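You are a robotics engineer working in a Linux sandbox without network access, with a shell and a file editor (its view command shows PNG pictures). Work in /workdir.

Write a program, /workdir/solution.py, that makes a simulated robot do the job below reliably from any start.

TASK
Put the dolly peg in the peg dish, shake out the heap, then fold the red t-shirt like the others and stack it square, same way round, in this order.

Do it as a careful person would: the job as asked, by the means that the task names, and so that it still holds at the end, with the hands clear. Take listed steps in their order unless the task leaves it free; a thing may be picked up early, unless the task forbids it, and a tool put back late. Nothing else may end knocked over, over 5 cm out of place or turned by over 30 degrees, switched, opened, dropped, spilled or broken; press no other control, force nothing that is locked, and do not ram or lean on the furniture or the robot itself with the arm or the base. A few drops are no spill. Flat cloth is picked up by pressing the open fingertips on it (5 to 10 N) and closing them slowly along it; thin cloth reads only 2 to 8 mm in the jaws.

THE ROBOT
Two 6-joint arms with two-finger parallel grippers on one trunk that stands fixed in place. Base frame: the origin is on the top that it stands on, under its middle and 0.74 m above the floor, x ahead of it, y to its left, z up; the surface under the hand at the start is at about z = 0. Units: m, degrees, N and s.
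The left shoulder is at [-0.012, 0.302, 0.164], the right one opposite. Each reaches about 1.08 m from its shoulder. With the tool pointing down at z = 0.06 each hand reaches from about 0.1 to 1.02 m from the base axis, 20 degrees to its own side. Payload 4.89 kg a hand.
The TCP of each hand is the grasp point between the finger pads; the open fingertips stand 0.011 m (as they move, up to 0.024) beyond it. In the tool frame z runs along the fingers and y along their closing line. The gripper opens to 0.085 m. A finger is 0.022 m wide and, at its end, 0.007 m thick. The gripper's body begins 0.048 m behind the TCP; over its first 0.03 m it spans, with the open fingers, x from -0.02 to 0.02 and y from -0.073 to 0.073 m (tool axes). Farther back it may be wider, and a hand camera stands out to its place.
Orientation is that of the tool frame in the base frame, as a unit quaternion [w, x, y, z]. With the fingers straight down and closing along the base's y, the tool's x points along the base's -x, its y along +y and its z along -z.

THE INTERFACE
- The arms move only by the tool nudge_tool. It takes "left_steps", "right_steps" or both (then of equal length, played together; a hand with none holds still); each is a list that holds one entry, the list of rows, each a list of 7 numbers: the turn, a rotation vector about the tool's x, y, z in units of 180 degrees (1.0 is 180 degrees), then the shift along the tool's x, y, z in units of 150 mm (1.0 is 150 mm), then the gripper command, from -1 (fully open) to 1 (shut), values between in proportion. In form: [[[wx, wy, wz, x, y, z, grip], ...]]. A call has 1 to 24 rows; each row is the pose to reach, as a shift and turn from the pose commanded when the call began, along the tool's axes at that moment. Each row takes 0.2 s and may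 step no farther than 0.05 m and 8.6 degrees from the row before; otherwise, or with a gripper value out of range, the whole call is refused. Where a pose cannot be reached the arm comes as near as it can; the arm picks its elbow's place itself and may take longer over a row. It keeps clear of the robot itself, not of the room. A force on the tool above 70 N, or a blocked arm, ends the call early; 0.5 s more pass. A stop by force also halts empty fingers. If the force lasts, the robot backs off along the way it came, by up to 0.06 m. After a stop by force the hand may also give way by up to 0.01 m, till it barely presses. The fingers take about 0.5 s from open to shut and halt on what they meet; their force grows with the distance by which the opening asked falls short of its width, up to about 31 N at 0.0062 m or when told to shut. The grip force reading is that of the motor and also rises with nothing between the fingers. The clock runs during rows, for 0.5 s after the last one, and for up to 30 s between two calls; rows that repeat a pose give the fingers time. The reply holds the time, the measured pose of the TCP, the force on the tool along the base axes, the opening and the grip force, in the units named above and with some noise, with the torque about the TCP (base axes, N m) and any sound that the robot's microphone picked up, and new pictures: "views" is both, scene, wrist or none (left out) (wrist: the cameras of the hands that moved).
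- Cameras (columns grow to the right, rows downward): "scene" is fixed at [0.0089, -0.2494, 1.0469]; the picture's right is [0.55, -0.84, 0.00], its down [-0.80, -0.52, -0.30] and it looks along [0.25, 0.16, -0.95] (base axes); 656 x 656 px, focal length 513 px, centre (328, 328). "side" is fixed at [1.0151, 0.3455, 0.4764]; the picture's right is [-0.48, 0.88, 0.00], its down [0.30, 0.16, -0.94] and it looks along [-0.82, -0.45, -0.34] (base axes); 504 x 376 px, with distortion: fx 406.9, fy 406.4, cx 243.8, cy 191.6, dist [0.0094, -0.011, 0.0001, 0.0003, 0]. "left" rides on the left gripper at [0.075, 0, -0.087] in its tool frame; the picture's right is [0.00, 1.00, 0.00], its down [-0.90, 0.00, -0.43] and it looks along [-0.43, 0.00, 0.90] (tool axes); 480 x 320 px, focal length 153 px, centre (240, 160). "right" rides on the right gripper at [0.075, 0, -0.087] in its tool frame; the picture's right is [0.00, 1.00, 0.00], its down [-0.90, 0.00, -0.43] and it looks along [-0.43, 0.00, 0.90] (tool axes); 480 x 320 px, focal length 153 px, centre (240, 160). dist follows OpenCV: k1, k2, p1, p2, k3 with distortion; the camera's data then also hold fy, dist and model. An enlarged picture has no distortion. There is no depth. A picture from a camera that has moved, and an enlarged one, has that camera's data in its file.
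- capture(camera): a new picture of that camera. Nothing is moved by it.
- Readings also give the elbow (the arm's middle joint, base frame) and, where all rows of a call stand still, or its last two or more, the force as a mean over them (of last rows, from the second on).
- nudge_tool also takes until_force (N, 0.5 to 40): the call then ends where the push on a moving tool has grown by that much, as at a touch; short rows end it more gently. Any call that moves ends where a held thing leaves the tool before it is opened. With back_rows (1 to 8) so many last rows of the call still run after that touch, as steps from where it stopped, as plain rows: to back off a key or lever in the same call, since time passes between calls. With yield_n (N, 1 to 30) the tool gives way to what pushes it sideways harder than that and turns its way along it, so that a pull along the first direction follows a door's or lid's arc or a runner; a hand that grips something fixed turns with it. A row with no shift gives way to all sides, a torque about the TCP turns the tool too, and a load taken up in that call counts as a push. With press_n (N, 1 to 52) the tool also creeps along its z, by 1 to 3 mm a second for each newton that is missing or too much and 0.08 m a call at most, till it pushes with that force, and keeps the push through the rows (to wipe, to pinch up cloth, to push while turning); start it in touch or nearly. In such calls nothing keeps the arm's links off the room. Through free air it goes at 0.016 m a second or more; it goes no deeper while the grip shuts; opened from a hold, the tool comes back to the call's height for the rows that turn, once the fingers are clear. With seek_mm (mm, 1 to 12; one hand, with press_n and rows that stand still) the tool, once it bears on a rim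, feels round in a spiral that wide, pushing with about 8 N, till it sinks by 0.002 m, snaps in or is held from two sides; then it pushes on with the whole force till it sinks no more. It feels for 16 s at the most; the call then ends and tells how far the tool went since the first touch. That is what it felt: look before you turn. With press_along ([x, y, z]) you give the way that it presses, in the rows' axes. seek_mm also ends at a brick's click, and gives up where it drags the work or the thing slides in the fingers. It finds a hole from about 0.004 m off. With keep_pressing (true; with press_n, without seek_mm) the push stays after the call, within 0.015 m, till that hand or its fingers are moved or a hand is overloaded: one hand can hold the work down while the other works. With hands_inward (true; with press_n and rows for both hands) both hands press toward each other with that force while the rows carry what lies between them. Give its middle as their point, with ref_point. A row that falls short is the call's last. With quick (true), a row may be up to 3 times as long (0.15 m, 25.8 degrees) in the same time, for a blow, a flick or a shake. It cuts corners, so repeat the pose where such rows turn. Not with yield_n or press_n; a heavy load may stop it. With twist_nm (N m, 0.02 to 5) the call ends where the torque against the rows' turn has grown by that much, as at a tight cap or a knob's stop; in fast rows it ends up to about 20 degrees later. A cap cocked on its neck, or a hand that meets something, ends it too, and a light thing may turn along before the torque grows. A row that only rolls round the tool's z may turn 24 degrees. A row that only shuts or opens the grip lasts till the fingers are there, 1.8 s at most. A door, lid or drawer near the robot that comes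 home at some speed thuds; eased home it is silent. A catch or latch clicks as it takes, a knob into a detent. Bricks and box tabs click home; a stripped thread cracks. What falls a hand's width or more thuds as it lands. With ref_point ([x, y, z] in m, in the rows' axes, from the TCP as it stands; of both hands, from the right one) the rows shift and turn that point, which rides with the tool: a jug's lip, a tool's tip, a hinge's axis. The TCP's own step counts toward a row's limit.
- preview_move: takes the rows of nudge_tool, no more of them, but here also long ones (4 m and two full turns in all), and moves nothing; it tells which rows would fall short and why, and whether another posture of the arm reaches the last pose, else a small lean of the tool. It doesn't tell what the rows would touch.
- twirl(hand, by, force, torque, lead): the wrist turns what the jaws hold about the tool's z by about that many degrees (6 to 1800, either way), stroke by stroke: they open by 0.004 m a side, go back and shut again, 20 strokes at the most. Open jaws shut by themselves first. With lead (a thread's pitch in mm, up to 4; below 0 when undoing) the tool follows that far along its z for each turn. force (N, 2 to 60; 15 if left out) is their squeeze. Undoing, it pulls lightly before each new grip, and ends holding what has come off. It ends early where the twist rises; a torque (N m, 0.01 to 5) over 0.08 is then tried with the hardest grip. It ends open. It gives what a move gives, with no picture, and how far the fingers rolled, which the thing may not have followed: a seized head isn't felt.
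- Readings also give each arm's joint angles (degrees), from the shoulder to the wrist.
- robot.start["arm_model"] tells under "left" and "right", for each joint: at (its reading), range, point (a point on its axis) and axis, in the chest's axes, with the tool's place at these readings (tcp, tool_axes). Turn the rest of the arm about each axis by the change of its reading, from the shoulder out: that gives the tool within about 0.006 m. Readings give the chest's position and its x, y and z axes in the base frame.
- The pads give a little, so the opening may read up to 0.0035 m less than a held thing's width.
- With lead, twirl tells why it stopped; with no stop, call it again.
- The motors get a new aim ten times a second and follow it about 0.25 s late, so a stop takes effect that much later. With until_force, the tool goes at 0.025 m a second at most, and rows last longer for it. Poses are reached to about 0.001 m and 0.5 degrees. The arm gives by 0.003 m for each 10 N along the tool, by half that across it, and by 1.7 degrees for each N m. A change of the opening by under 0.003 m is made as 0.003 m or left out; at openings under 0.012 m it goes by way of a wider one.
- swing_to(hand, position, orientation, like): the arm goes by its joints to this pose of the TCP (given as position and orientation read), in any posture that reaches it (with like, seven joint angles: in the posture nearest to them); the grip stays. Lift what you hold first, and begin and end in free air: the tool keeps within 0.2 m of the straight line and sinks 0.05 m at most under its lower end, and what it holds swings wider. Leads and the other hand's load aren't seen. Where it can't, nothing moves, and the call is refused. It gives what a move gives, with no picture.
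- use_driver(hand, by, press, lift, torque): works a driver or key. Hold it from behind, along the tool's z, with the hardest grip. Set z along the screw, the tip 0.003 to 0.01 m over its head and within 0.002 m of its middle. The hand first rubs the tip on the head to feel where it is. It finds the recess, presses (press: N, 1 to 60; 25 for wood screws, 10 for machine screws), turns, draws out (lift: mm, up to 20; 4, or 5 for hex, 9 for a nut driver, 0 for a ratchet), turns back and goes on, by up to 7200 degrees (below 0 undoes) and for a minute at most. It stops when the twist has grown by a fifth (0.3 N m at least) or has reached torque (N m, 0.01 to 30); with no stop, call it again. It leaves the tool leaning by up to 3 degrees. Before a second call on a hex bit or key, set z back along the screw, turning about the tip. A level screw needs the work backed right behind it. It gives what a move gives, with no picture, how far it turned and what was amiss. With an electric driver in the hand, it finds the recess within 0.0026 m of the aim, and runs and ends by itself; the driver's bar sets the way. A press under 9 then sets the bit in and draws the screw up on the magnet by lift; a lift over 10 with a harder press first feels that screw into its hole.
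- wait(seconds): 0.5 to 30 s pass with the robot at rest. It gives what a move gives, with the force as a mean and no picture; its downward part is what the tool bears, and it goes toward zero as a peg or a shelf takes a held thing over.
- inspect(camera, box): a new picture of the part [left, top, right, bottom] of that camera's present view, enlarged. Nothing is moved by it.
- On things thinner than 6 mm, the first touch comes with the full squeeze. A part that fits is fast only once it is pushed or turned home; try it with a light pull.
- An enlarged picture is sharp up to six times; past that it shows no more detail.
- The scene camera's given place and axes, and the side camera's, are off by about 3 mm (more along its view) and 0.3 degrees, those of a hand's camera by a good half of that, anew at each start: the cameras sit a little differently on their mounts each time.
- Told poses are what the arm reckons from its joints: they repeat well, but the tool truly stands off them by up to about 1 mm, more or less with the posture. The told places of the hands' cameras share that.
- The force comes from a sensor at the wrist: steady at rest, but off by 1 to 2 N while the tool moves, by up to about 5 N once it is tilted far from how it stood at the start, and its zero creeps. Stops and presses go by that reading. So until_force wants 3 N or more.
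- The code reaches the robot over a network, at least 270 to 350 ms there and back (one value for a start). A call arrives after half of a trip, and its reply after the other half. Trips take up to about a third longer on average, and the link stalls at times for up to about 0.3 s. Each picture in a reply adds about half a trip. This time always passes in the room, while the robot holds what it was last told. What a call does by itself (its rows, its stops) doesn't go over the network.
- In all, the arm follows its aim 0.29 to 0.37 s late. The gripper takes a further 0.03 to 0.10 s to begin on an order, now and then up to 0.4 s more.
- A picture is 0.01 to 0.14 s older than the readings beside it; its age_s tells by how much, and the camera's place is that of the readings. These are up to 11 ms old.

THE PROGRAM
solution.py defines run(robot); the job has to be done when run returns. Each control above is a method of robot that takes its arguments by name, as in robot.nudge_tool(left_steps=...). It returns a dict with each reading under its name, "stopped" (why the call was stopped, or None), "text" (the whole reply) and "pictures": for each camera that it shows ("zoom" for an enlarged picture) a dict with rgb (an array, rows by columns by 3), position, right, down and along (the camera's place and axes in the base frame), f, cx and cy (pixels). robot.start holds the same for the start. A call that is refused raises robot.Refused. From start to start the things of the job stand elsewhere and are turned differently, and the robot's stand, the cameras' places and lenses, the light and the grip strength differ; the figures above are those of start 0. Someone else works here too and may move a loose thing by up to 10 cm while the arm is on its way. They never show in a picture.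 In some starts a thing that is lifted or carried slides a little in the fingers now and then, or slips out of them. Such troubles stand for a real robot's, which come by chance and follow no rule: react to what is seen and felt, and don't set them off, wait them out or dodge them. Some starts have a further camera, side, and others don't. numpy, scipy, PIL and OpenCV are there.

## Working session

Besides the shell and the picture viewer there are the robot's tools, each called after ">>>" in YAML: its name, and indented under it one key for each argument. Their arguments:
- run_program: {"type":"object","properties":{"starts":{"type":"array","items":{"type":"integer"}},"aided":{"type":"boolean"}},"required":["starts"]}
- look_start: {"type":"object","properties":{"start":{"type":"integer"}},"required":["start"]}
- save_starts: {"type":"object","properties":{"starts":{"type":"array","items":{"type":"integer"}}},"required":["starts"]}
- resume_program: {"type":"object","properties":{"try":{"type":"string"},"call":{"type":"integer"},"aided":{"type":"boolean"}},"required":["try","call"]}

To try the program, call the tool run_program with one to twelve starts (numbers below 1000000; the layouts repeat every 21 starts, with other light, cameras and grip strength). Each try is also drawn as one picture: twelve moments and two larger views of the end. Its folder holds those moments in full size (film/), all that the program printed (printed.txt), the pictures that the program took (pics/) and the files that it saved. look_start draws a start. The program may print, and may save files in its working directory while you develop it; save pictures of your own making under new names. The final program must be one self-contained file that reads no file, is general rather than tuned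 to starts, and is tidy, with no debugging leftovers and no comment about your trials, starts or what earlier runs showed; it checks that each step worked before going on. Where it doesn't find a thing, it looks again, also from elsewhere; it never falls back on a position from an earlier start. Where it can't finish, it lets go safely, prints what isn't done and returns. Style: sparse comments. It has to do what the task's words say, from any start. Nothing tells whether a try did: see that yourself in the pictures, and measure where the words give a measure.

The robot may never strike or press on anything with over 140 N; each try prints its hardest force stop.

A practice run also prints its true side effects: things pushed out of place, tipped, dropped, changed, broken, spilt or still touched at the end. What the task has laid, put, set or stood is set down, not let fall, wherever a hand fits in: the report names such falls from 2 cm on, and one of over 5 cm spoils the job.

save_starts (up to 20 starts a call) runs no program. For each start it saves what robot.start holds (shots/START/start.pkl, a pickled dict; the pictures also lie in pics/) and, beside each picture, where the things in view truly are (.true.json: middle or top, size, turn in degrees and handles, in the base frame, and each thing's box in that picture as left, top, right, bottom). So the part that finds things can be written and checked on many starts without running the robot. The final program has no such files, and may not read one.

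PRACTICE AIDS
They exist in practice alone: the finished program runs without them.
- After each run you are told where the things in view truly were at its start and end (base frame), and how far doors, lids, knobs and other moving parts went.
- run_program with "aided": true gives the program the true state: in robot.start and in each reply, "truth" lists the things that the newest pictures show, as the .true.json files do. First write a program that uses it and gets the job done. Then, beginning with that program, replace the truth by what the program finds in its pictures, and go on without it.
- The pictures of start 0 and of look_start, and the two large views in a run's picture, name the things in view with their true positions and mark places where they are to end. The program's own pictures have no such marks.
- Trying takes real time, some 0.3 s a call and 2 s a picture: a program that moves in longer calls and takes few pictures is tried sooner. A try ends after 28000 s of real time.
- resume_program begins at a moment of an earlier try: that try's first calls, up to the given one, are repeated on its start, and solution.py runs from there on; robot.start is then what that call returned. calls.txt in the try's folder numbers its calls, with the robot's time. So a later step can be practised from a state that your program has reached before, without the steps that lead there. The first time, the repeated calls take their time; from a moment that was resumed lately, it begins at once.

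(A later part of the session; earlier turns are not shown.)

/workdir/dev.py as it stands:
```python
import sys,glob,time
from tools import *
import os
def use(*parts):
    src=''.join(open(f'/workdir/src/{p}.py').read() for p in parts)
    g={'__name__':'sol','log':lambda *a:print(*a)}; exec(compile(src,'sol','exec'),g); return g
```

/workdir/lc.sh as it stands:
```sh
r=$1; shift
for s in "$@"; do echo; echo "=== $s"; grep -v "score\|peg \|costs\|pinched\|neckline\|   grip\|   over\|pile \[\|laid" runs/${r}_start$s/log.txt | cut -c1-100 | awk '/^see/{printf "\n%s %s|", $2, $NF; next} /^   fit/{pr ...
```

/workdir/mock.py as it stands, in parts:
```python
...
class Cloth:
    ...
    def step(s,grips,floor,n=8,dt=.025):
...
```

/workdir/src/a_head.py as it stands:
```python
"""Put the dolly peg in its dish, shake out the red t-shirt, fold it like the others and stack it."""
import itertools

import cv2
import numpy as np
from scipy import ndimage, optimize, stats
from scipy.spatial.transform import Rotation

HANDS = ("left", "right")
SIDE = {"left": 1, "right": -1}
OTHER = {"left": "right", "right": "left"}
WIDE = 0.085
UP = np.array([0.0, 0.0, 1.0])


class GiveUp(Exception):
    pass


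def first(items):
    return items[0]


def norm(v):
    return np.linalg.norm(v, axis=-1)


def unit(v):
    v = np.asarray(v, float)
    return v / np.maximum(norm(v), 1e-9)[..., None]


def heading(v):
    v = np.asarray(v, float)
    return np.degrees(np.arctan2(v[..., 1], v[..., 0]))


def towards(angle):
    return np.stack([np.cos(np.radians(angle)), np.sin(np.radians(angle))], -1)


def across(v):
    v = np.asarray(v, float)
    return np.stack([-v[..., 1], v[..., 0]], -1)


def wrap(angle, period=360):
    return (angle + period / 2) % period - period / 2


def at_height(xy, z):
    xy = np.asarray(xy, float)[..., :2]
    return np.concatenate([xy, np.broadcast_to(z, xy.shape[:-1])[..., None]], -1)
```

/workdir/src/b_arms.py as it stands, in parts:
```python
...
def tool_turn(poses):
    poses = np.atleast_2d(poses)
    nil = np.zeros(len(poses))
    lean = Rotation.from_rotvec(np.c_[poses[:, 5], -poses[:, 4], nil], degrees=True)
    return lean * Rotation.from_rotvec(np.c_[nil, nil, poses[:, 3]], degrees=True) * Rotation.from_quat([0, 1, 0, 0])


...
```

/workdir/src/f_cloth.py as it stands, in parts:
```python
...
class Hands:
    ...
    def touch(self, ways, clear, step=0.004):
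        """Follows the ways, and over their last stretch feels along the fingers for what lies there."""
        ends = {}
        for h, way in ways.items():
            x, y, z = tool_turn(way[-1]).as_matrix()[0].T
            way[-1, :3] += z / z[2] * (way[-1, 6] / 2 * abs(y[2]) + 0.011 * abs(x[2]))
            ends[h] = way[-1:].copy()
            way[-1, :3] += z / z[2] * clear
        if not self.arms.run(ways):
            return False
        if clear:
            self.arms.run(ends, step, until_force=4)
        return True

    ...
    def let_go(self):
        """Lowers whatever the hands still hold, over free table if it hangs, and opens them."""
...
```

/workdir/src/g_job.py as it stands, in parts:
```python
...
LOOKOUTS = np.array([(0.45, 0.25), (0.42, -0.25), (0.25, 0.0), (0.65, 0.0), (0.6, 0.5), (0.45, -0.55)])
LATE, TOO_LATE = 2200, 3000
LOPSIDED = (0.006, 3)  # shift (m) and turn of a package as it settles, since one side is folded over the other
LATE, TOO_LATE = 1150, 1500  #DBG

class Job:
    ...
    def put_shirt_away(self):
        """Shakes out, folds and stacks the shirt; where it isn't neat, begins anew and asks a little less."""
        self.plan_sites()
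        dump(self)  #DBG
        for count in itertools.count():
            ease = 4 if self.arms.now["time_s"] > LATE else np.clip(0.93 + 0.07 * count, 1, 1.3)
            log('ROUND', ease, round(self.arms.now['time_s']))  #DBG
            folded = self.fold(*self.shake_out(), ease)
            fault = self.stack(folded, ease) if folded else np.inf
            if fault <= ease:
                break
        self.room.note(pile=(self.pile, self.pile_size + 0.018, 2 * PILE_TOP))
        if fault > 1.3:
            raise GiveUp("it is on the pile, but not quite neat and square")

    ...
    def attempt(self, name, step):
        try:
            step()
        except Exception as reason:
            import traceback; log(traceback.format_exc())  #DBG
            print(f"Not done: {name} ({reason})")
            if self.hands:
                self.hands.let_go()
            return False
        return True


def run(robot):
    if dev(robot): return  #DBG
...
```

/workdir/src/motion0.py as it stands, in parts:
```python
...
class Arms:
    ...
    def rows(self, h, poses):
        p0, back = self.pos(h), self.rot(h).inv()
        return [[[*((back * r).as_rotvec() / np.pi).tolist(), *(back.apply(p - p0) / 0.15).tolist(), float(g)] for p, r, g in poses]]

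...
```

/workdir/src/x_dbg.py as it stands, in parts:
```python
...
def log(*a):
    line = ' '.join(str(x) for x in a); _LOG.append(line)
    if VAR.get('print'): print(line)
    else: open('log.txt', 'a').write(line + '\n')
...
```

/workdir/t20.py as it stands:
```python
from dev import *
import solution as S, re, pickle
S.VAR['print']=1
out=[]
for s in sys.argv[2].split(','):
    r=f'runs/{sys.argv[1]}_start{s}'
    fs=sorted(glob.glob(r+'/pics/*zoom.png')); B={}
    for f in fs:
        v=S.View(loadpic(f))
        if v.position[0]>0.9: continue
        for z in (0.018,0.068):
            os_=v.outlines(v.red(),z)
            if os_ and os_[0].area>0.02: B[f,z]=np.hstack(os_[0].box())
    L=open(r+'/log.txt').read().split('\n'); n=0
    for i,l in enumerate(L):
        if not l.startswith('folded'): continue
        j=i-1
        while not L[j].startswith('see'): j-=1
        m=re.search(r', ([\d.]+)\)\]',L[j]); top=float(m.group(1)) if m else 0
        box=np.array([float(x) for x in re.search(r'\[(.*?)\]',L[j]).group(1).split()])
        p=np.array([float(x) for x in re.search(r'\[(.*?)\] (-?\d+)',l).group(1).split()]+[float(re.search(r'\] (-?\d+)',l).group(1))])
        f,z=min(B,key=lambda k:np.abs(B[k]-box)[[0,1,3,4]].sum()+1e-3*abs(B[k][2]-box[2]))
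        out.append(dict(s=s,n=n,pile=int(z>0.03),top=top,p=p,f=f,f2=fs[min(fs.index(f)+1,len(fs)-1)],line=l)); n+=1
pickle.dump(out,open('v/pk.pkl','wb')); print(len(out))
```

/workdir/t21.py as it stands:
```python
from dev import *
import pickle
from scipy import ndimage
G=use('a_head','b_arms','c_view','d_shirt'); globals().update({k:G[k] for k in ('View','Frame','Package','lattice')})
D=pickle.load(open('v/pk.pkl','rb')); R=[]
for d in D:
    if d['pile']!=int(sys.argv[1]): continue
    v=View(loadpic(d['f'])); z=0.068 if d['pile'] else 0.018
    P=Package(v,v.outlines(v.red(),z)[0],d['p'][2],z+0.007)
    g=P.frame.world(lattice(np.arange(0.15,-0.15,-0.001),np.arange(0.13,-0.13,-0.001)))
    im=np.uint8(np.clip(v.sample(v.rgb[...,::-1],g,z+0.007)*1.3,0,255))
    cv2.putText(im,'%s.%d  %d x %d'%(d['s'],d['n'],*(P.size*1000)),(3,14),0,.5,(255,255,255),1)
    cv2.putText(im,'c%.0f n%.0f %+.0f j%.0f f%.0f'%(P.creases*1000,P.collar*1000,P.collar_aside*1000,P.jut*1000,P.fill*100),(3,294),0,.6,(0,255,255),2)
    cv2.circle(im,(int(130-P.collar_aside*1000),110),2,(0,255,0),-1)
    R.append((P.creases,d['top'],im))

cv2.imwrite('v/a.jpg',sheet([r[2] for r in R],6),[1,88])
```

```bash
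cd /workdir && python3 - <<'E'
def sub(path,a,b):
    s=open(path).read(); assert s.count(a)==1,(path,a,s.count(a)); open(path,'w').write(s.replace(a,b))
f,g='src/f_cloth.py','src/g_job.py'
sub(f,'''        ends = {}
        for h, way in ways.items():
            x, y, z = tool_turn(way[-1]).as_matrix()[0].T
            way[-1, :3] += z / z[2] * (way[-1, 6] / 2 * abs(y[2]) + 0.011 * abs(x[2]))
            ends[h] = way[-1:].copy()
            way[-1, :3] += z / z[2] * clear
        if not self.arms.run(ways):
            return False
        if clear:
            self.arms.run(ends, step, until_force=4)
''','''        rows = {}
        for h, way in ways.items():
            x, y, z = tool_turn(way[-1]).as_matrix()[0].T
            lifts = np.array([clear + 0.012, clear, 0]) + way[-1, 6] / 2 * abs(y[2]) + 0.011 * abs(x[2])
            rows[h] = np.vstack([way[:-1], way[-1] + np.outer(lifts, [*z / z[2], 0, 0, 0, 0])])
        if not self.arms.run({h: way[:-1] for h, way in rows.items()}):
            return False
        if clear:
            self.arms.run({h: way[-1:] for h, way in rows.items()}, step, until_force=4)
''')
sub(g,"LATE, TOO_LATE = 2200, 3000\n","LATE, TOO_LATE = 2300, 2900\n")
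sub(g,"LATE, TOO_LATE = 1150, 1500  #DBG","LATE, TOO_LATE = 1500, 1850  #DBG")
sub(g,'''            if fault <= ease:
                break
''','''            if fault <= (4 if self.arms.now["time_s"] > LATE else ease):
                break
''')
sub(g,'''        try:
            step()
        except Exception as reason:
            import traceback; log(traceback.format_exc())  #DBG
            print(f"Not done: {name} ({reason})")
            if self.hands:
                self.hands.let_go()
            return False
        return True
''','''        """Does a part of the job; after a mishap that no step foresaw, lets go and begins that part again."""
        for left in (2, 1, 0):
            try:
                step()
                return True
            except Exception as reason:
                import traceback; log(traceback.format_exc())  #DBG
                if self.hands:
                    self.hands.let_go()
                if isinstance(reason, GiveUp) or not left:
                    print(f"Not done: {name} ({reason})")
                    return False
''')
E
cat > final.sh <<'E'
cd /workdir/src; cat a_head.py b_arms.py c_view.py d_shirt.py e_room.py f_cloth.py g_job.py | grep -v '#DBG$' > ../${1:-solution.py}
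E
sh build.sh; sh final.sh v/final.py; python3 -m pyflakes v/final.py 2>&1 | head; grep -n "log(\|VAR\|dump(\|truth" v/final.py; wc v/final.py; awk 'length>140' v/final.py | wc -l; (python3 m.py 4,20 q & python3 m.py 6,9 q; wait)
```

```text
python3.13: No module named pyflakes
401:        self.r, self.g, self.b = np.moveaxis(np.log(cv2.GaussianBlur(self.rgb.astype(np.float32), (0, 0), 0.8) + 4), -1, 0)
 1740 10981 93921 v/final.py
4
== 4 cpu 41 sim 604 handedness ROUND trail trail ends lay shoulder lay REACH facing lay REACH fold fold strip halve folded ROUND trail trail ends lay shoulder lay REACH fold fold strip halve folded ROUND trail trail ends lay shoulder lay REACH facing lay REACH fold fold strip halve folded stack folded RESULT ['handedness [263. 163.  54.  20.  56.  60.  36.  33.]'] [] [] 0
== 6 cpu 61 sim 780 handedness ROUND trail trail ends lay shoulder lay REACH facing lay REACH fold fold strip halve folded ROUND trail trail ends lay shoulder lay REACH facing lay REACH fold fold strip halve folded ROUND trail trail ends lay shoulder lay REACH fold fold strip halve folded ROUND trail trail ends lay shoulder lay REACH fold fold strip halve folded stack folded RESULT ['handedness [349.  39. 310.  10. 253.  92. 249.  76.]'] [] [] 0
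== 20 cpu 49 sim 710 handedness ROUND trail trail ends lay shoulder lay REACH facing trail ends lay shoulder lay REACH fold fold strip halve folded ROUND trail trail ends lay shoulder lay REACH fold fold strip halve folded ROUND trail trail ends lay shoulder lay REACH facing trail ends lay shoulder lay REACH fold fold strip halve folded stack folded RESULT ['handedness [ 33.  28.  18.  13. 141. 135.  22.  17.]'] [] [] 0
== 9 cpu 41 sim 548 handedness ROUND trail trail ends lay shoulder lay REACH fold fold strip halve folded ROUND trail trail ends lay shoulder lay REACH fold fold strip halve folded ROUND trail trail ends lay shoulder lay REACH fold fold strip halve folded stack folded RESULT ['handedness [457. 392.  37.  15. 163. 159.  27.  23.]'] [] [] 0
```

```bash
cd /workdir && rm -rf old/src_021 && cp -r src old/src_021 && grep -n "^VAR" solution.py
```

```text
58:VAR = dict()
```

>>> run_program:
  starts: [2000,2001,2002,2003,2004,2005,2006,2007,2009,2015,2018,2020]

```text
start 2000: the program ran to its end; ended at 912 s after 309 calls; force stops 0; side effects: none; picture: runs/022_start2000/film.png
truly, at the start (base frame, m): dolly peg middle [0.135, 0.116, 0.008], turned -87.0 degrees; peg dish top [0.27, 0.274, 0.012], turned 113.0 degrees; red t-shirt middle [0.602, 0.602, 0.032], its own corners (two of the hem, then the upper outer ends) [[0.617, 0.588, 0.021], [0.614, 0.61, 0.001], [0.54, 0.597, 0.001], [0.69, 0.663, 0.007]], the middle of its top edge [0.582, 0.661, 0.001], 19% lying open; folded yellow t-shirt middle [0.393, 0.046, 0.039], turned 43.0 degrees; folded blue t-shirt middle [0.401, 0.052, 0.018], turned 41.0 degrees; linen board middle [0.397, 0.048, 0.004], turned 42.0 degrees; peg board middle [0.287, 0.252, 0.004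], turned 39.0 degrees; peg dish middle [0.27, 0.274, 0.02], turned 113.0 degrees
truly, at the end (base frame, m): dolly peg middle [0.277, 0.287, 0.02], turned -66.0 degrees; peg dish top [0.278, 0.286, 0.012], turned 113.0 degrees; red t-shirt middle [0.402, 0.038, 0.063], its own corners (two of the hem, then the upper outer ends) [[0.312, 0.079, 0.056], [0.387, 0.096, 0.056], [0.432, 0.071, 0.056], [0.335, -0.008, 0.061]], the middle of its top edge [0.331, 0.119, 0.051], 28% lying open; peg dish middle [0.278, 0.286, 0.02], turned 113.0 degrees; peg board middle [0.296, 0.265, 0.004], turned 40.0 degrees; folded yellow t-shirt middle [0.393, 0.046, 0.039], turned 43.0 degrees; folded blue t-shirt middle [0.401, 0.052, 0.018], turned 41.0 degrees; linen board middle [0.397, 0.049, 0.004], turned 42.0 degrees

start 2001: the program ran to its end; ended at 688 s after 224 calls; force stops 0; side effects: none; picture: runs/022_start2001/film.png
truly, at the start (base frame, m): dolly peg middle [0.435, -0.353, 0.016], turned 95.0 degrees; peg dish top [0.406, -0.177, 0.012], turned 91.0 degrees; red t-shirt middle [0.394, 0.281, 0.032], its own corners (two of the hem, then the upper outer ends) [[0.413, 0.285, 0.021], [0.394, 0.296, 0.001], [0.36, 0.228, 0.001], [0.396, 0.389, 0.007]], the middle of its top edge [0.334, 0.3, 0.001], 19% lying open; folded yellow t-shirt middle [0.603, -0.161, 0.039], turned 95.0 degrees; folded blue t-shirt middle [0.601, -0.155, 0.018], turned 92.0 degrees; linen board middle [0.604, -0.156, 0.004], turned 93.0 degrees; peg dish middle [0.406, -0.177, 0.02], turned 91.0 degrees; peg board middle [0.407, -0.237, 0.004], turned 91.0 degrees
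truly, at the end (base frame, m): dolly peg middle [0.406, -0.175, 0.02], turned 91.0 degrees; peg dish top [0.406, -0.177, 0.012], turned 91.0 degrees; red t-shirt middle [0.617, -0.149, 0.064], its own corners (two of the hem, then the upper outer ends) [[0.531, -0.167, 0.055], [0.528, -0.12, 0.057], [0.609, -0.095, 0.061], [0.63, -0.194, 0.059]], the middle of its top edge [0.502, -0.152, 0.051], 27% lying open; peg board middle [0.407, -0.237, 0.004], turned 91.0 degrees; peg dish middle [0.406, -0.177, 0.02], turned 91.0 degrees; folded yellow t-shirt middle [0.603, -0.161, 0.039], turned 95.0 degrees; folded blue t-shirt middle [0.601, -0.155, 0.018], turned 92.0 degrees; linen board middle [0.604, -0.156, 0.004], turned 93.0 degrees

start 2002: the program ran to its end; ended at 782 s after 265 calls; force stops 0; side effects: none; picture: runs/022_start2002/film.png
truly, at the start (base frame, m): dolly peg middle [0.374, -0.268, 0.016], turned -108.0 degrees; peg dish top [0.339, -0.149, 0.011], turned -167.0 degrees; red t-shirt middle [0.418, 0.421, 0.032], its own corners (two of the hem, then the upper outer ends) [[0.436, 0.429, 0.021], [0.415, 0.435, 0.001], [0.396, 0.362, 0.001], [0.397, 0.526, 0.007]], the middle of its top edge [0.355, 0.427, 0.001], 20% lying open; folded yellow t-shirt middle [0.579, -0.178, 0.039], turned 86.0 degrees; folded blue t-shirt middle [0.581, -0.166, 0.018], turned 83.0 degrees; linen board middle [0.581, -0.173, 0.004], turned 84.0 degrees; peg board middle [0.384, -0.145, 0.004], turned 89.0 degrees; peg dish middle [0.338, -0.149, 0.019], turned -167.0 degrees
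truly, at the end (base frame, m): dolly peg middle [0.332, -0.151, 0.018], turned -167.0 degrees; peg dish top [0.339, -0.151, 0.011], turned -167.0 degrees; red t-shirt middle [0.595, -0.178, 0.063], its own corners (two of the hem, then the upper outer ends) [[0.497, -0.188, 0.059], [0.514, -0.131, 0.058], [0.59, -0.212, 0.072], [0.616, -0.168, 0.06]], the middle of its top edge [0.482, -0.164, 0.051], 28% lying open; peg dish middle [0.339, -0.151, 0.019], turned -167.0 degrees; peg board middle [0.384, -0.145, 0.004], turned 89.0 degrees; folded yellow t-shirt middle [0.579, -0.178, 0.039], turned 86.0 degrees; folded blue t-shirt middle [0.581, -0.166, 0.018], turned 83.0 degrees; linen board middle [0.581, -0.173, 0.004], turned 84.0 degrees

start 2003: the program ran to its end; ended at 1008 s after 329 calls; force stops 0; side effects: none; picture: runs/022_start2003/film.png
truly, at the start (base frame, m): dolly peg middle [0.234, -0.26, 0.016], turned 97.0 degrees; peg dish top [0.235, -0.127, 0.012], turned 89.0 degrees; red t-shirt middle [0.288, 0.374, 0.032], its own corners (two of the hem, then the upper outer ends) [[0.304, 0.384, 0.021], [0.283, 0.387, 0.001], [0.275, 0.312, 0.001], [0.253, 0.475, 0.007]], the middle of its top edge [0.225, 0.371, 0.001], 20% lying open; folded yellow t-shirt middle [0.424, -0.211, 0.039], turned 89.0 degrees; folded blue t-shirt middle [0.425, -0.201, 0.018], turned 86.0 degrees; linen board middle [0.425, -0.206, 0.004], turned 88.0 degrees; peg dish middle [0.235, -0.127, 0.02], turned 89.0 degrees; peg board middle [0.234, -0.187, 0.004], turned 89.0 degrees
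truly, at the end (base frame, m): dolly peg middle [0.234, -0.129, 0.02], turned 91.0 degrees; peg dish top [0.233, -0.129, 0.012], turned 91.0 degrees; red t-shirt middle [0.439, -0.224, 0.063], its own corners (two of the hem, then the upper outer ends) [[0.354, -0.231, 0.057], [0.371, -0.182, 0.058], [0.442, -0.242, 0.066], [0.392, -0.307, 0.068]], the middle of its top edge [0.325, -0.205, 0.051], 28% lying open; peg dish middle [0.233, -0.129, 0.02], turned 91.0 degrees; peg board middle [0.234, -0.187, 0.004], turned 89.0 degrees; folded yellow t-shirt middle [0.424, -0.211, 0.039], turned 89.0 degrees; folded blue t-shirt middle [0.425, -0.201, 0.018], turned 86.0 degrees; linen board middle [0.425, -0.206, 0.004], turned 88.0 degrees

start 2004: the program ran to its end; ended at 573 s after 190 calls; force stops 0; side effects: none; picture: runs/022_start2004/film.png
truly, at the start (base frame, m): dolly peg middle [0.108, -0.081, 0.016], turned -31.0 degrees; peg dish top [0.188, -0.018, 0.012], turned 41.0 degrees; red t-shirt middle [0.603, 0.442, 0.032], its own corners (two of the hem, then the upper outer ends) [[0.622, 0.435, 0.021], [0.611, 0.454, 0.001], [0.547, 0.414, 0.001], [0.66, 0.533, 0.007]], the middle of its top edge [0.562, 0.489, 0.001], 19% lying open; folded yellow t-shirt middle [0.285, -0.189, 0.039], turned 44.0 degrees; folded blue t-shirt middle [0.293, -0.183, 0.018], turned 42.0 degrees
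truly, at the end (base frame, m): dolly peg middle [0.191, -0.016, 0.02], turned 41.0 degrees; peg dish top [0.188, -0.018, 0.012], turned 41.0 degrees; red t-shirt middle [0.296, -0.198, 0.062], its own corners (two of the hem, then the upper outer ends) [[0.225, -0.166, 0.059], [0.274, -0.129, 0.055], [0.286, -0.181, 0.055], [0.272, -0.231, 0.062]], the middle of its top edge [0.202, -0.119, 0.051], 31% lying open; peg dish middle [0.188, -0.018, 0.02], turned 41.0 degrees; peg board middle [0.142, -0.057, 0.004], turned 41.0 degrees; folded yellow t-shirt middle [0.285, -0.189, 0.039], turned 44.0 degrees; folded blue t-shirt middle [0.293, -0.183, 0.018], turned 42.0 degrees; linen board middle [0.29, -0.187, 0.004], turned 43.0 degrees

start 2005: the program ran to its end; ended at 360 s after 122 calls; force stops 0; side effects: none; picture: runs/022_start2005/film.png
truly, at the start (base frame, m): dolly peg middle [0.06, -0.108, 0.016], turned 134.0 degrees; peg dish top [0.147, -0.056, 0.012], turned 45.0 degrees; red t-shirt middle [0.458, 0.348, 0.032], its own corners (two of the hem, then the upper outer ends) [[0.477, 0.347, 0.021], [0.462, 0.361, 0.001], [0.412, 0.304, 0.001], [0.487, 0.451, 0.007]], the middle of its top edge [0.405, 0.381, 0.001], 19% lying open; peg dish middle [0.147, -0.056, 0.02], turned 45.0 degrees
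truly, at the end (base frame, m): dolly peg middle [0.15, -0.057, 0.02], turned 45.0 degrees; peg dish top [0.147, -0.056, 0.012], turned 45.0 degrees; red t-shirt middle [0.222, -0.27, 0.063], its own corners (two of the hem, then the upper outer ends) [[0.144, -0.261, 0.059], [0.179, -0.218, 0.059], [0.212, -0.281, 0.069], [0.171, -0.3, 0.061]], the middle of its top edge [0.12, -0.218, 0.051], 28% lying open; peg dish middle [0.147, -0.056, 0.02], turned 45.0 degrees; peg board middle [0.105, -0.099, 0.004], turned 45.0 degrees; folded yellow t-shirt middle [0.213, -0.261, 0.039], turned 54.0 degrees; folded blue t-shirt middle [0.213, -0.257, 0.018], turned 52.0 degrees; linen board middle [0.217, -0.257, 0.004], turned 53.0 degrees

start 2006: the program ran to its end; ended at 346 s after 120 calls; force stops 0; side effects: none; picture: runs/022_start2006/film.png
truly, at the start (base frame, m): dolly peg middle [0.341, -0.26, 0.016], turned -84.0 degrees; peg dish top [0.355, -0.118, 0.012], turned -174.0 degrees; red t-shirt middle [0.311, 0.466, 0.032], its own corners (two of the hem, then the upper outer ends) [[0.327, 0.476, 0.021], [0.306, 0.479, 0.001], [0.299, 0.404, 0.001], [0.273, 0.566, 0.007]], the middle of its top edge [0.248, 0.461, 0.001], 20% lying open; folded yellow t-shirt middle [0.585, -0.085, 0.039], turned 90.0 degrees; folded blue t-shirt middle [0.586, -0.076, 0.018], turned 87.0 degrees; peg dish middle [0.355, -0.118, 0.02], turned -174.0 degrees; linen board middle [0.586, -0.08, 0.004], turned 89.0 degrees; peg board middle [0.375, -0.136, 0.004], turned 77.0 degrees
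truly, at the end (base frame, m): dolly peg middle [0.358, -0.12, 0.02], turned 6.0 degrees; peg dish top [0.355, -0.118, 0.012], turned -174.0 degrees; red t-shirt middle [0.596, -0.095, 0.063], its own corners (two of the hem, then the upper outer ends) [[0.52, -0.113, 0.059], [0.532, -0.074, 0.056], [0.589, -0.114, 0.063], [0.57, -0.114, 0.064]], the middle of its top edge [0.486, -0.078, 0.051], 27% lying open; peg dish middle [0.355, -0.118, 0.02], turned -174.0 degrees; peg board middle [0.375, -0.136, 0.004], turned 77.0 degrees; folded yellow t-shirt middle [0.585, -0.085, 0.039], turned 90.0 degrees; folded blue t-shirt middle [0.586, -0.076, 0.018], turned 87.0 degrees; linen board middle [0.586, -0.08, 0.004], turned 89.0 degrees

start 2007: the program ran to its end; ended at 339 s after 116 calls; force stops 0; side effects: none; picture: runs/022_start2007/film.png
truly, at the start (base frame, m): dolly peg middle [0.013, -0.153, 0.008], turned -25.0 degrees; peg dish top [0.199, -0.021, 0.012], turned 34.0 degrees; red t-shirt middle [0.54, 0.28, 0.032], its own corners (two of the hem, then the upper outer ends) [[0.559, 0.28, 0.021], [0.543, 0.294, 0.001], [0.496, 0.235, 0.001], [0.563, 0.385, 0.007]], the middle of its top edge [0.485, 0.311, 0.001], 19% lying open; folded yellow t-shirt middle [0.279, -0.222, 0.039], turned 46.0 degrees; folded blue t-shirt middle [0.285, -0.216, 0.018], turned 43.0 degrees; peg dish middle [0.199, -0.021, 0.02], turned 34.0 degrees; linen board middle [0.283, -0.219, 0.004], turned 45.0 degrees
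truly, at the end (base frame, m): dolly peg middle [0.199, -0.019, 0.02], turned 33.0 degrees; peg dish top [0.199, -0.021, 0.012], turned 34.0 degrees; red t-shirt middle [0.286, -0.228, 0.063], its own corners (two of the hem, then the upper outer ends) [[0.212, -0.182, 0.058], [0.258, -0.156, 0.056], [0.267, -0.191, 0.062], [0.246, -0.253, 0.058]], the middle of its top edge [0.194, -0.152, 0.051], 30% lying open; peg dish middle [0.199, -0.021, 0.02], turned 34.0 degrees; folded yellow t-shirt middle [0.279, -0.222, 0.039], turned 46.0 degrees; peg board middle [0.15, -0.055, 0.004], turned 34.0 degrees; folded blue t-shirt middle [0.285, -0.216, 0.018], turned 43.0 degrees; linen board middle [0.283, -0.219, 0.004], turned 45.0 degrees

start 2009: the program ran to its end; ended at 314 s after 112 calls; force stops 0; side effects: none; picture: runs/022_start2009/film.png
truly, at the start (base frame, m): dolly peg middle [0.002, -0.178, 0.016], turned -113.0 degrees; peg dish top [0.134, -0.057, 0.012], turned 45.0 degrees; red t-shirt middle [0.491, 0.27, 0.032], its own corners (two of the hem, then the upper outer ends) [[0.507, 0.258, 0.021], [0.502, 0.279, 0.001], [0.429, 0.26, 0.001], [0.573, 0.34, 0.007]], the middle of its top edge [0.466, 0.327, 0.001], 20% lying open
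truly, at the end (base frame, m): dolly peg middle [0.128, -0.065, 0.02], turned -135.0 degrees; peg dish top [0.134, -0.057, 0.012], turned 45.0 degrees; red t-shirt middle [0.258, -0.233, 0.063], its own corners (two of the hem, then the upper outer ends) [[0.183, -0.202, 0.059], [0.221, -0.159, 0.057], [0.218, -0.255, 0.068], [0.26, -0.209, 0.054]], the middle of its top edge [0.164, -0.186, 0.051], 29% lying open; peg dish middle [0.134, -0.057, 0.02], turned 45.0 degrees; peg board middle [0.092, -0.1, 0.004], turned 45.0 degrees; folded yellow t-shirt middle [0.247, -0.225, 0.039], turned 52.0 degrees; folded blue t-shirt middle [0.249, -0.221, 0.018], turned 49.0 degrees; linen board middle [0.252, -0.222, 0.004], turned 50.0 degrees

start 2015: the program ran to its end; ended at 1296 s after 417 calls; force stops 0; side effects: none; picture: runs/022_start2015/film.png
truly, at the start (base frame, m): dolly peg middle [0.209, 0.118, 0.016], turned 67.0 degrees; peg dish top [0.341, 0.226, 0.012], turned 49.0 degrees; red t-shirt middle [0.682, 0.63, 0.032], its own corners (two of the hem, then the upper outer ends) [[0.698, 0.619, 0.021], [0.693, 0.639, 0.001], [0.621, 0.615, 0.001], [0.759, 0.704, 0.007]], the middle of its top edge [0.653, 0.685, 0.001], 20% lying open; folded yellow t-shirt middle [0.483, 0.091, 0.039], turned 48.0 degrees; folded blue t-shirt middle [0.487, 0.097, 0.018], turned 46.0 degrees; linen board middle [0.488, 0.094, 0.004], turned 47.0 degrees; peg dish middle [0.341, 0.226, 0.02], turned 49.0 degrees; peg board middle [0.302, 0.181, 0.004], turned 49.0 degrees
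truly, at the end (base frame, m): dolly peg middle [0.342, 0.224, 0.02], turned 49.0 degrees; peg dish top [0.341, 0.226, 0.012], turned 49.0 degrees; red t-shirt middle [0.494, 0.081, 0.063], its own corners (two of the hem, then the upper outer ends) [[0.418, 0.114, 0.059], [0.474, 0.16, 0.058], [0.503, 0.063, 0.055], [0.448, 0.048, 0.069]], the middle of its top edge [0.421, 0.172, 0.051], 29% lying open; peg dish middle [0.341, 0.226, 0.02], turned 49.0 degrees; peg board middle [0.302, 0.181, 0.004], turned 49.0 degrees; folded yellow t-shirt middle [0.483, 0.091, 0.039], turned 48.0 degrees; folded blue t-shirt middle [0.487, 0.097, 0.018], turned 46.0 degrees; linen board middle [0.487, 0.094, 0.004], turned 47.0 degrees

start 2018: the program ran to its end; ended at 788 s after 261 calls; force stops 0; side effects: none; picture: runs/022_start2018/film.png
truly, at the start (base frame, m): dolly peg middle [0.101, -0.084, 0.016], turned -136.0 degrees; peg dish top [0.228, 0.051, 0.012], turned 42.0 degrees; red t-shirt middle [0.614, 0.416, 0.032], its own corners (two of the hem, then the upper outer ends) [[0.632, 0.41, 0.021], [0.622, 0.428, 0.001], [0.558, 0.387, 0.001], [0.67, 0.507, 0.007]], the middle of its top edge [0.572, 0.462, 0.001], 20% lying open; peg dish middle [0.228, 0.051, 0.02], turned 42.0 degrees; peg board middle [0.183, 0.011, 0.004], turned 42.0 degrees; folded yellow t-shirt middle [0.289, -0.19, 0.039], turned 45.0 degrees; folded blue t-shirt middle [0.297, -0.185, 0.018], turned 42.0 degrees; linen board middle [0.294, -0.188, 0.004], turned 44.0 degrees
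truly, at the end (base frame, m): dolly peg middle [0.223, 0.048, 0.02], turned -138.0 degrees; peg dish top [0.228, 0.051, 0.012], turned 42.0 degrees; red t-shirt middle [0.298, -0.197, 0.064], its own corners (two of the hem, then the upper outer ends) [[0.233, -0.152, 0.063], [0.262, -0.13, 0.062], [0.34, -0.132, 0.06], [0.229, -0.233, 0.065]], the middle of its top edge [0.214, -0.119, 0.051], 27% lying open; folded yellow t-shirt middle [0.289, -0.19, 0.039], turned 45.0 degrees; folded blue t-shirt middle [0.297, -0.185, 0.018], turned 42.0 degrees; linen board middle [0.294, -0.188, 0.004], turned 44.0 degrees; peg board middle [0.183, 0.011, 0.004], turned 42.0 degrees; peg dish middle [0.228, 0.051, 0.02], turned 42.0 degrees

start 2020: the program ran to its end; ended at 1286 s after 425 calls; force stops 0; side effects: none; picture: runs/022_start2020/film.png
truly, at the start (base frame, m): dolly peg middle [0.022, -0.116, 0.014], turned 116.0 degrees; peg dish top [0.137, -0.07, 0.012], turned 48.0 degrees; red t-shirt middle [0.525, 0.367, 0.032], its own corners (two of the hem, then the upper outer ends) [[0.543, 0.36, 0.021], [0.534, 0.379, 0.001], [0.467, 0.342, 0.001], [0.587, 0.455, 0.007]], the middle of its top edge [0.486, 0.417, 0.001], 20% lying open; folded yellow t-shirt middle [0.252, -0.232, 0.039], turned 53.0 degrees; folded blue t-shirt middle [0.253, -0.229, 0.018], turned 50.0 degrees; linen board middle [0.256, -0.229, 0.004], turned 52.0 degrees; peg dish middle [0.137, -0.07, 0.02], turned 48.0 degrees
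truly, at the end (base frame, m): dolly peg middle [0.139, -0.066, 0.02], turned 48.0 degrees; peg dish top [0.137, -0.07, 0.012], turned 48.0 degrees; red t-shirt middle [0.255, -0.242, 0.064], its own corners (two of the hem, then the upper outer ends) [[0.172, -0.216, 0.059], [0.21, -0.176, 0.058], [0.235, -0.241, 0.054], [0.213, -0.295, 0.069]], the middle of its top edge [0.16, -0.179, 0.051], 28% lying open; peg dish middle [0.137, -0.07, 0.02], turned 48.0 degrees; peg board middle [0.097, -0.114, 0.004], turned 48.0 degrees; folded yellow t-shirt middle [0.251, -0.231, 0.039], turned 53.0 degrees; folded blue t-shirt middle [0.253, -0.227, 0.018], turned 50.0 degrees; linen board middle [0.256, -0.229, 0.004], turned 52.0 degrees
```

```bash
cd /workdir; for d in runs/022_start*; do echo $d $(cat $d/printed.txt) "| rounds" $(grep -c ROUND $d/log.txt) "drops" $(grep -c DROPPED $d/log.txt) "stops" $(grep -c STOP $d/log.txt) "tb" $(grep -c Traceback $d/log.txt) $(grep wood $d/log.txt | tr -d '\n'); grep "RESULT\|BAD" $d/log.txt | tr '\n' ';'; echo; done; python3 t20.py 022 2000,2001,2002,2003,2004,2005,2006,2007,2009,2015,2018,2020 && cp v/pk.pkl v/pk022.pkl && python3 t21.py 1
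```

```text
runs/022_start2000 | rounds 1 drops 2 stops 8 tb 0 wood 0.04 wood 0.20 wood 0.22
RESULT [-0.    -0.006] -1 [-0.011  0.013] fault 0.80;
runs/022_start2001 | rounds 2 drops 4 stops 0 tb 0 wood 0.05 wood 0.25 wood 0.28
BAD STRIP 4.38;RESULT [-0.001 -0.011] -4 [-0.012 -0.003] fault 0.56;
runs/022_start2002 | rounds 2 drops 1 stops 1 tb 0 wood 0.01 wood 0.15 wood 0.15
RESULT [-0.001 -0.003] -2 [-0.011  0.007] fault 0.55;
runs/022_start2003 | rounds 2 drops 1 stops 0 tb 0 wood 0.05 wood 0.28 wood 0.26
RESULT [-0.001 -0.005] -2 [-0.012  0.005] fault 1.15;RESULT [-0.002  0.003] -6 [-0.001  0.003] fault 0.86;
runs/022_start2004 | rounds 2 drops 0 stops 0 tb 0 wood 0.07 wood 0.26 wood 0.25
RESULT [ 0.005 -0.001] 0 [0.003 0.018] fault 0.87;
runs/022_start2005 | rounds 1 drops 0 stops 0 tb 0 wood 0.07 wood 0.21 wood 0.29
RESULT [ 0.002 -0.001] 3 [-0.004  0.008] fault 0.58;
runs/022_start2006 | rounds 1 drops 0 stops 0 tb 0 wood 0.05 wood 0.21 wood 0.22
RESULT [0.001 0.005] -5 [-0.004 -0.005] fault 0.59;
runs/022_start2007 | rounds 1 drops 0 stops 0 tb 0 wood 0.05 wood 0.26 wood 0.25
RESULT [ 0.005 -0.006] -2 [0.001 0.006] fault 0.90;
runs/022_start2009 | rounds 1 drops 0 stops 0 tb 0 wood 0.02 wood 0.21 wood 0.22
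RESULT [ 0.002 -0.002] 0 [-0.003  0.016] fault 0.88;
runs/022_start2015 | rounds 1 drops 1 stops 1 tb 0 wood 0.08 wood 0.28 wood 0.27
RESULT [ 0.001 -0.007] -6 [-0.009  0.016] fault 0.80;
runs/022_start2018 | rounds 2 drops 1 stops 2 tb 0 wood 0.03 wood 0.22 wood 0.22
RESULT [ 0.006 -0.002] -1 [-0.013 -0.002] fault 1.08;RESULT [ 0.006 -0.001] -1 [-0.002 -0.004] fault 0.84;
runs/022_start2020 | rounds 4 drops 0 stops 0 tb 0 wood 0.03 wood 0.32 wood 0.32
RESULT [0.005 0.007] 2 [-0.     0.019] fault 1.23;RESULT [0.001 0.005] 5 [-0.002  0.01 ] fault 1.01;RESULT [0.007 0.005] 0 [-0.008 -0.002] fault 1.07;RESULT [0.005 0.001] 2 [-0.003  0.003] fault 0.84;
37
```

View /workdir/v/a.jpg

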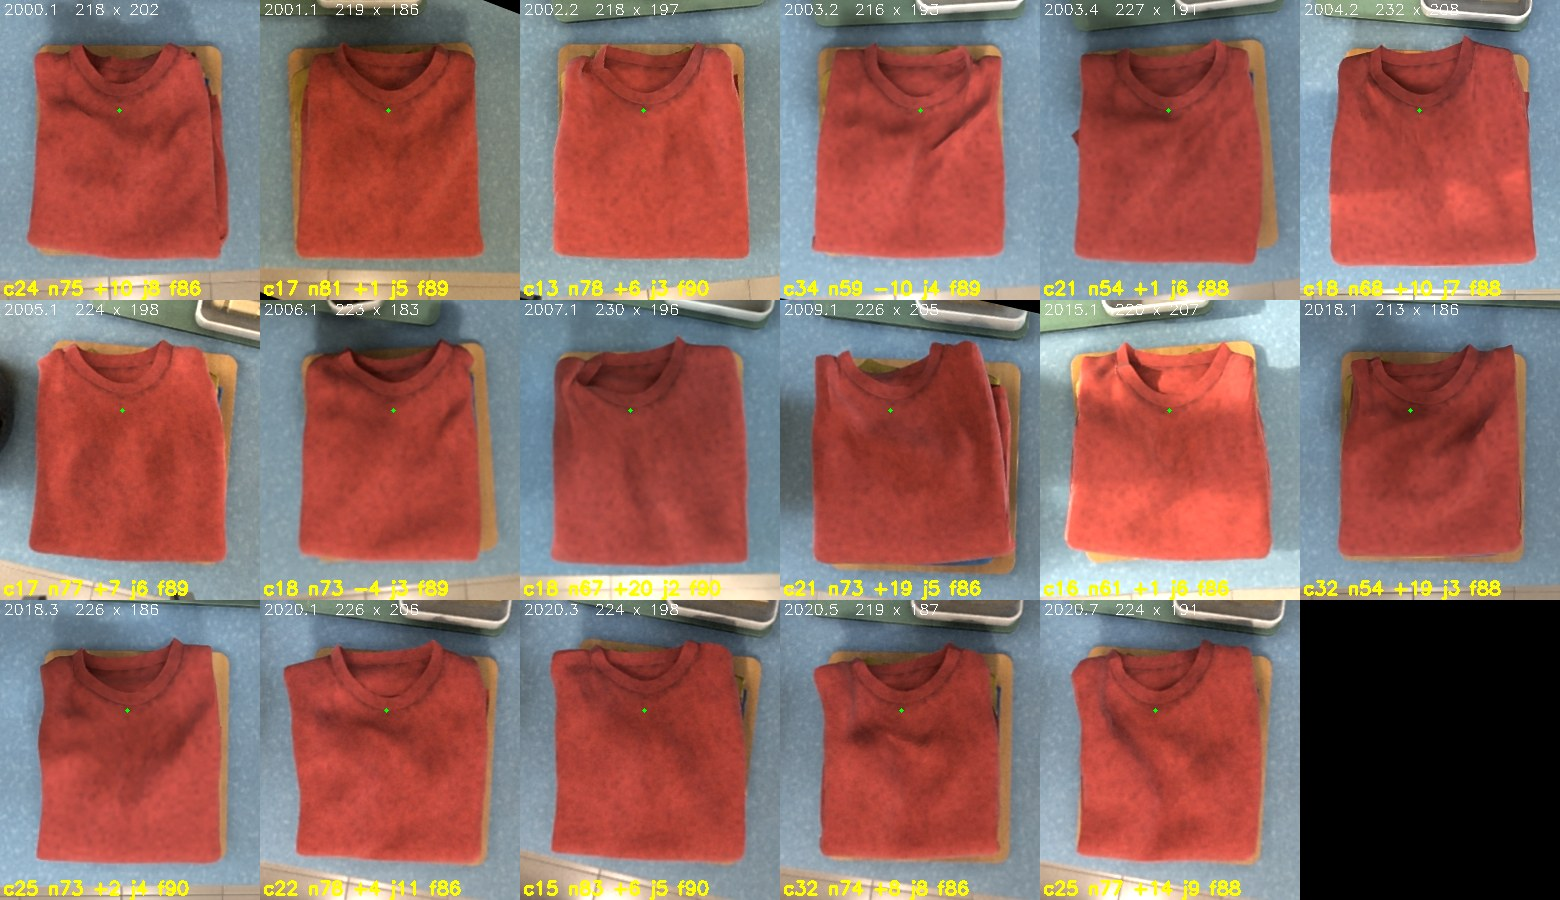

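```bash
cd /workdir && sh lc.sh 022 2000; grep -n STOP runs/022_start*/log.txt | sed -e 's/the commanded pose is now the measured one//' | cut -c6-420
```

```text
=== 2000
 wood 0.04 | wood 0.20 | handedness [ 37. 38. 10. 12. 187. 189. 15. 16.] | ROUND 1.0 55 |
66 0.029| f1.48 F3.75 e0.198 | trail left [0.526 0.664] [0.6 0.71] [0.6 0.17] |
102 0.06| f0.30 F1.33 e0.128 | ends [(671, 0), (710, 0), (36, 0), (91, 0)] | lay [0.61 0.34] 85 0.413 -> [0.75 0.33] 330.0 1 60 | STOP None ['left hand out of reach, approached as far as the arm can: row 2 (row
141 0.065| f0.25 F1.17 e0.164 | trail left [0.855 0.507] [0.6 0.71] [0.6 0.17] |
178 0.05| f0.46 F1.79 e0.148 | ends [(540, 0), (561, 0), (36, 0), (91, 0)] | lay [0.58 0.37] 94 0.442 -> [0.75 0.33] 330.0 1 60 | stretched 0.49 |
222 0.099| f0.05 F0.50 e0.094 | shoulder [(702, 0), (793, 0), (200, 0), (247, 0)] | lay [0.65 0.52] 17 0.249 -> [0.77 0.33] 330.0 1 60 |
248 0.139| f0.04 F0.05 e0.013 | REACH [0.243 0.205] face -1 lays 0 | facing -1 [(175, 1), (1060, -1), (1083, 1), (1256, -1)] 172 | lay [0.78 0.34] 60 0.317 -> [0.77 0.33] 330.0 1 60 | STOP None ['left hand out 
284 0.038| f0.82 F2.67 e0.118 | trail left [0.499 0.716] [0.6 0.71] [0.6 0.17] |
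318 0.053| f0.47 F1.66 e0.097 | ends [(772, 0), (809, 0), (36, 0), (91, 0)] | lay [0.58 0.37] 87 0.468 -> [0.75 0.33] 330.0 1 60 | stretched 0.516 |
356 0.103| f0.04 F0.48 e0.106 | shoulder [(261, 0), (272, 0), (157, 0), (204, 0)] | lay [0.54 0.33] 100 0.252 -> [0.77 0.33] 330.0 1 60 |
386 0.134| f0.06 F0.09 e0.036 | REACH [0.203 0.257] face 1 lays 1 | facing 1 [(286, -1), (474, 1), (483, -1), (859, 1)] 172 | trail left [0.423 0.439] [0.58 0.21] [0.58 0.75] |
424 0.069| f0.21 F1.05 e0.105 | ends [(43, 0), (98, 0), (774, 0), (838, 0)] | lay [0.58 0.58] 86 0.43 -> [0.75 0.33] 330.0 1 60 | STOP None [] {'left': ([0.59, 0.8, 0.1, 76.96, 0.0, 0.0, 0.04], [0.59, 0.8, 0.1,
433 0.069| f0.22 F1.06 e0.102 | trail left [0.581 0.792] [0.6 0.71] [0.6 0.17] |
467 0.062| f0.31 F1.28 e0.126 | ends [(415, 0), (440, 0), (36, 0), (91, 0)] | lay [0.57 0.36] 97 0.415 -> [0.75 0.33] 330.0 1 60 | STOP None ['left hand out of reach, approached as far as the arm can: row 2 (ro
504 0.074| f0.13 F0.91 e0.137 | trail left [0.658 0.148] [0.6 0.71] [0.6 0.17] |
537 0.056| f0.31 F1.48 e0.118 | ends [(776, 0), (814, 0), (37, 0), (91, 0)] | lay [0.63 0.38] 83 0.44 -> [0.75 0.33] 330.0 1 60 | STOP None ['left hand out of reach, approached as far as the arm can: row 2 (row
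572 0.074| f0.12 F0.89 e0.081 | hem [(75, 0), (55, 0), (140, 0), (89, 0)] | lay [0.6 0.25] 116 0.257 -> [0.48 0.57] 135.0 -1 45 | stretched 0.283 |
607 0.124| f0.08 F0.15 e0.021 | REACH [0.193 0.215] face 1 lays 3 | facing 1 [(286, -1), (473, 1), (482, -1), (811, 1)] 172 | trail left [0.58 0.681] [0.6 0.71] [0.6 0.17] |
640 0.055| f0.38 F1.52 e0.135 | ends [(566, 0), (590, 0), (36, 0), (91, 0)] | lay [0.57 0.39] 98 0.456 -> [0.75 0.33] 330.0 1 60 | STOP None ['left hand out of reach, approached as far as the arm can: row 1 (ro
677 0.079| f0.11 F0.79 e0.110 | trail left [0.642 0.133] [0.6 0.71] [0.6 0.17] |
710 0.048| f0.52 F1.91 e0.118 | ends [(611, 0), (630, 0), (37, 0), (91, 0)] | lay [0.6 0.4] 92 0.471 -> [0.75 0.33] 330.0 1 60 | STOP None ['left hand out of reach, approached as far as the arm can: row 2 (row 
746 0.098| f0.04 F0.45 e0.111 | shoulder [(706, 0), (803, 0), (198, 0), (244, 0)] | lay [0.65 0.52] 20 0.25 -> [0.77 0.33] 330.0 1 60 |
771 0.136| f0.05 F0.06 e0.017 | REACH [0.21 0.201] face -1 lays 4 | foldable 16 0.021 0.011 | fold 1 ['sleeve', 'hem'] 485 |
794 0.109| fold 1 ['hem'] 1 |
815 0.105| fold -1 ['sleeve', 'hem'] 7 |
841 0.074| strip [-0.013 4.884 0.007 0.427] [0.179 0.182 0.183 0.186 0.187 0.189 0.188 0.189 0.186 0.183 0.1 | halve [ 0.397 -0.009 0.132 -5.492] |
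870 0.037| folded [0.518 0.468] 522 size [0.218 0.197] fill 0.86 jut 0.007 collar 0.061 0.005 creases 0.031 [0. | stack [0.462 0.486] 72 width 0.139 along 0.059 |
907 0.038| folded [0.398 0.048] 132 size [0.219 0.203] fill 0.86 jut 0.008 collar 0.075 0.011 creases 0.024 [0. | RESULT [-0. -0.006] -1 [-0.011 0.013] fault 0.80 | wood 0.22 |
022_start2000/log.txt:30:   STOP None ['left hand out of reach, approached as far as the arm can: row 2 (row 2: the arm would meet the other arm; short by 0.007 m and 0.0 degrees)'] {'left': ([0.57, 0.71, 0.42, 70.74, 0.0, 0.0, 0.0], [0.56, 0.69, 0.42, 70.78, -0.09, -0.07, 0.0]), 'right': ([0.34, 0.3, 0.42, 63.11, -1.94, 18.63, 0.0], [0.34, 0.31, 0.42, 63.22, -1.91, 18.7, 0.0])} gap 0.044
022_start2000/log.txt:58:   STOP None ['left hand out of reach, approached as far as the arm can: row 2 (row 2: the arm would meet the other arm; short by 0.026 m and 5.0 degrees)'] {'left': ([0.85, 0.47, 0.01, 91.02, 0.0, 0.0, 0.0], [0.47, 0.68, 0.44, 91.05, 2.15, 3.99, 0.0]), 'right': ([0.69, 0.19, 0.01, 30.23, 0.0, 0.0, 0.0], [0.31, 0.4, 0.41, 30.13, -13.74, 30.48, 0.0])} gap 0.051
022_start2000/log.txt:91:   STOP None [] {'left': ([0.59, 0.8, 0.1, 76.96, 0.0, 0.0, 0.04], [0.59, 0.8, 0.1, 77.02, 0.25, 0.05, 0.02]), 'right': ([0.56, 0.37, 0.1, 103.57, 7.17, 11.23, 0.04], [0.56, 0.37, 0.12, 103.51, 6.35, 12.7, 0.02])} gap 0.189
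022_start2000/log.txt:104:   STOP None ['left hand out of reach, approached as far as the arm can: row 2 (row 2: the arm would meet the other arm; short by 0.004 m and 0.0 degrees)'] {'left': ([0.57, 0.71, 0.42, 48.59, 0.0, 0.0, 0.0], [0.57, 0.69, 0.42, 48.52, -0.2, 0.16, 0.0]), 'right': ([0.34, 0.3, 0.42, 44.68, -2.01, 18.46, 0.0], [0.35, 0.31, 0.42, 44.4, -1.88, 18.62, 0.0])} gap 0.044
022_start2000/log.txt:117:   STOP None ['left hand out of reach, approached as far as the arm can: row 2 (row 2: the arm would meet the other arm; short by 0.007 m and 0.0 degrees)'] {'left': ([0.58, 0.72, 0.42, 51.67, 0.0, 0.0, 0.0], [0.57, 0.7, 0.42, 51.85, 0.05, -0.1, 0.0]), 'right': ([0.33, 0.29, 0.42, 65.9, -4.33, 17.18, 0.0], [0.34, 0.3, 0.42, 65.87, -4.62, 17.3, 0.0])} gap 0.045
022_start2000/log.txt:140:   STOP None ['left hand out of reach, approached as far as the arm can: row 1 (row 1: the arm would meet the other arm; short by 0.006 m and 0.0 degrees)'] {'left': ([0.58, 0.73, 0.42, 59.61, 0.0, 0.0, 0.0], [0.57, 0.7, 0.42, 60.0, -0.11, 0.2, 0.0]), 'right': ([0.33, 0.28, 0.42, 35.13, -5.51, 16.47, 0.0], [0.34, 0.3, 0.42, 35.92, -5.03, 16.26, 0.0])} gap 0.043
022_start2000/log.txt:142:   STOP None ['right hand out of reach, approached as far as the arm can: row 1 (row 1: the arm would meet the other arm; short by 0.012 m and 1.0 degrees)'] {'left': ([0.57, 0.7, 0.42, 59.61, 0.0, 0.0, 0.0], [0.57, 0.7, 0.42, 59.33, 0.33, -0.34, 0.0]), 'right': ([0.34, 0.31, 0.42, 35.13, -5.51, 16.47, 0.0], [0.34, 0.3, 0.41, 35.92, -5.03, 16.26, 0.0])} gap 0.044
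022_start2000/log.txt:154:   STOP None ['left hand out of reach, approached as far as the arm can: row 2 (row 2: the arm would meet the other arm; short by 0.009 m and 0.0 degrees)'] {'left': ([0.59, 0.73, 0.42, 61.1, 5.5, 9.53, 0.0], [0.58, 0.72, 0.42, 60.96, 5.57, 9.54, 0.0]), 'right': ([0.32, 0.28, 0.42, 44.48, 2.73, 11.84, 0.0], [0.33, 0.28, 0.42, 44.2, 2.54, 12.06, 0.0])} gap 0.041
022_start2002/log.txt:53:   STOP stopped in row 23 (right hand): the held thing left the tool;  [] {'left': ([0.55, -0.03, 0.47, -38.37, 4.33, 0.57, 0.0], [0.55, -0.03, 0.47, -38.57, 4.32, 0.55, 0.0]), 'right': ([0.25, 0.05, 0.47, 13.99, 0.0, 0.0, 0.0], [0.25, 0.05, 0.47, 14.36, 0.09, 0.24, 0.0])} gap 0.048
022_start2015/log.txt:34:   STOP stopped in row 7 (left hand): the held thing left the tool;  [] {'left': ([0.7, 0.68, 0.0, 65.04, 0.0, 0.0, 0.0], [0.7, 0.68, -0.0, 65.04, 0.0, 0.0, 0.04])} gap 0.442
022_start2018/log.txt:100:   STOP None ["right hand out of reach, approached as far as the arm can: row 1 (row 1: the arm can't take that pose from this posture; short by 0.0 m and 3.0 degrees)"] {'left': ([0.33, -0.07, 0.16, -47.63, -12.89, -16.27, 0.04], [0.29, -0.1, 0.06, -48.06, -14.39, -17.84, 0.04]), 'right': ([0.17, -0.22, 0.16, -47.63, -9.9, -3.69, 0.04], [0.2, -0.19, 0.07, -47.12, -3.5, 6.03, 0.04])} ga
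022_start2018/log.txt:109:   STOP None [] {'left': ([0.29, -0.19, 0.15, -44.63, 0.0, 0.0, 0.04], [0.29, -0.19, 0.12, -44.41, 1.5, 1.86, 0.04]), 'right': ([-0.08, -0.81, 0.3, -104.92, 0.0, 0.0, 0.04], [-0.08, -0.82, 0.3, -104.95, 0.07, -0.09, 0.04])} gap 0.168
```

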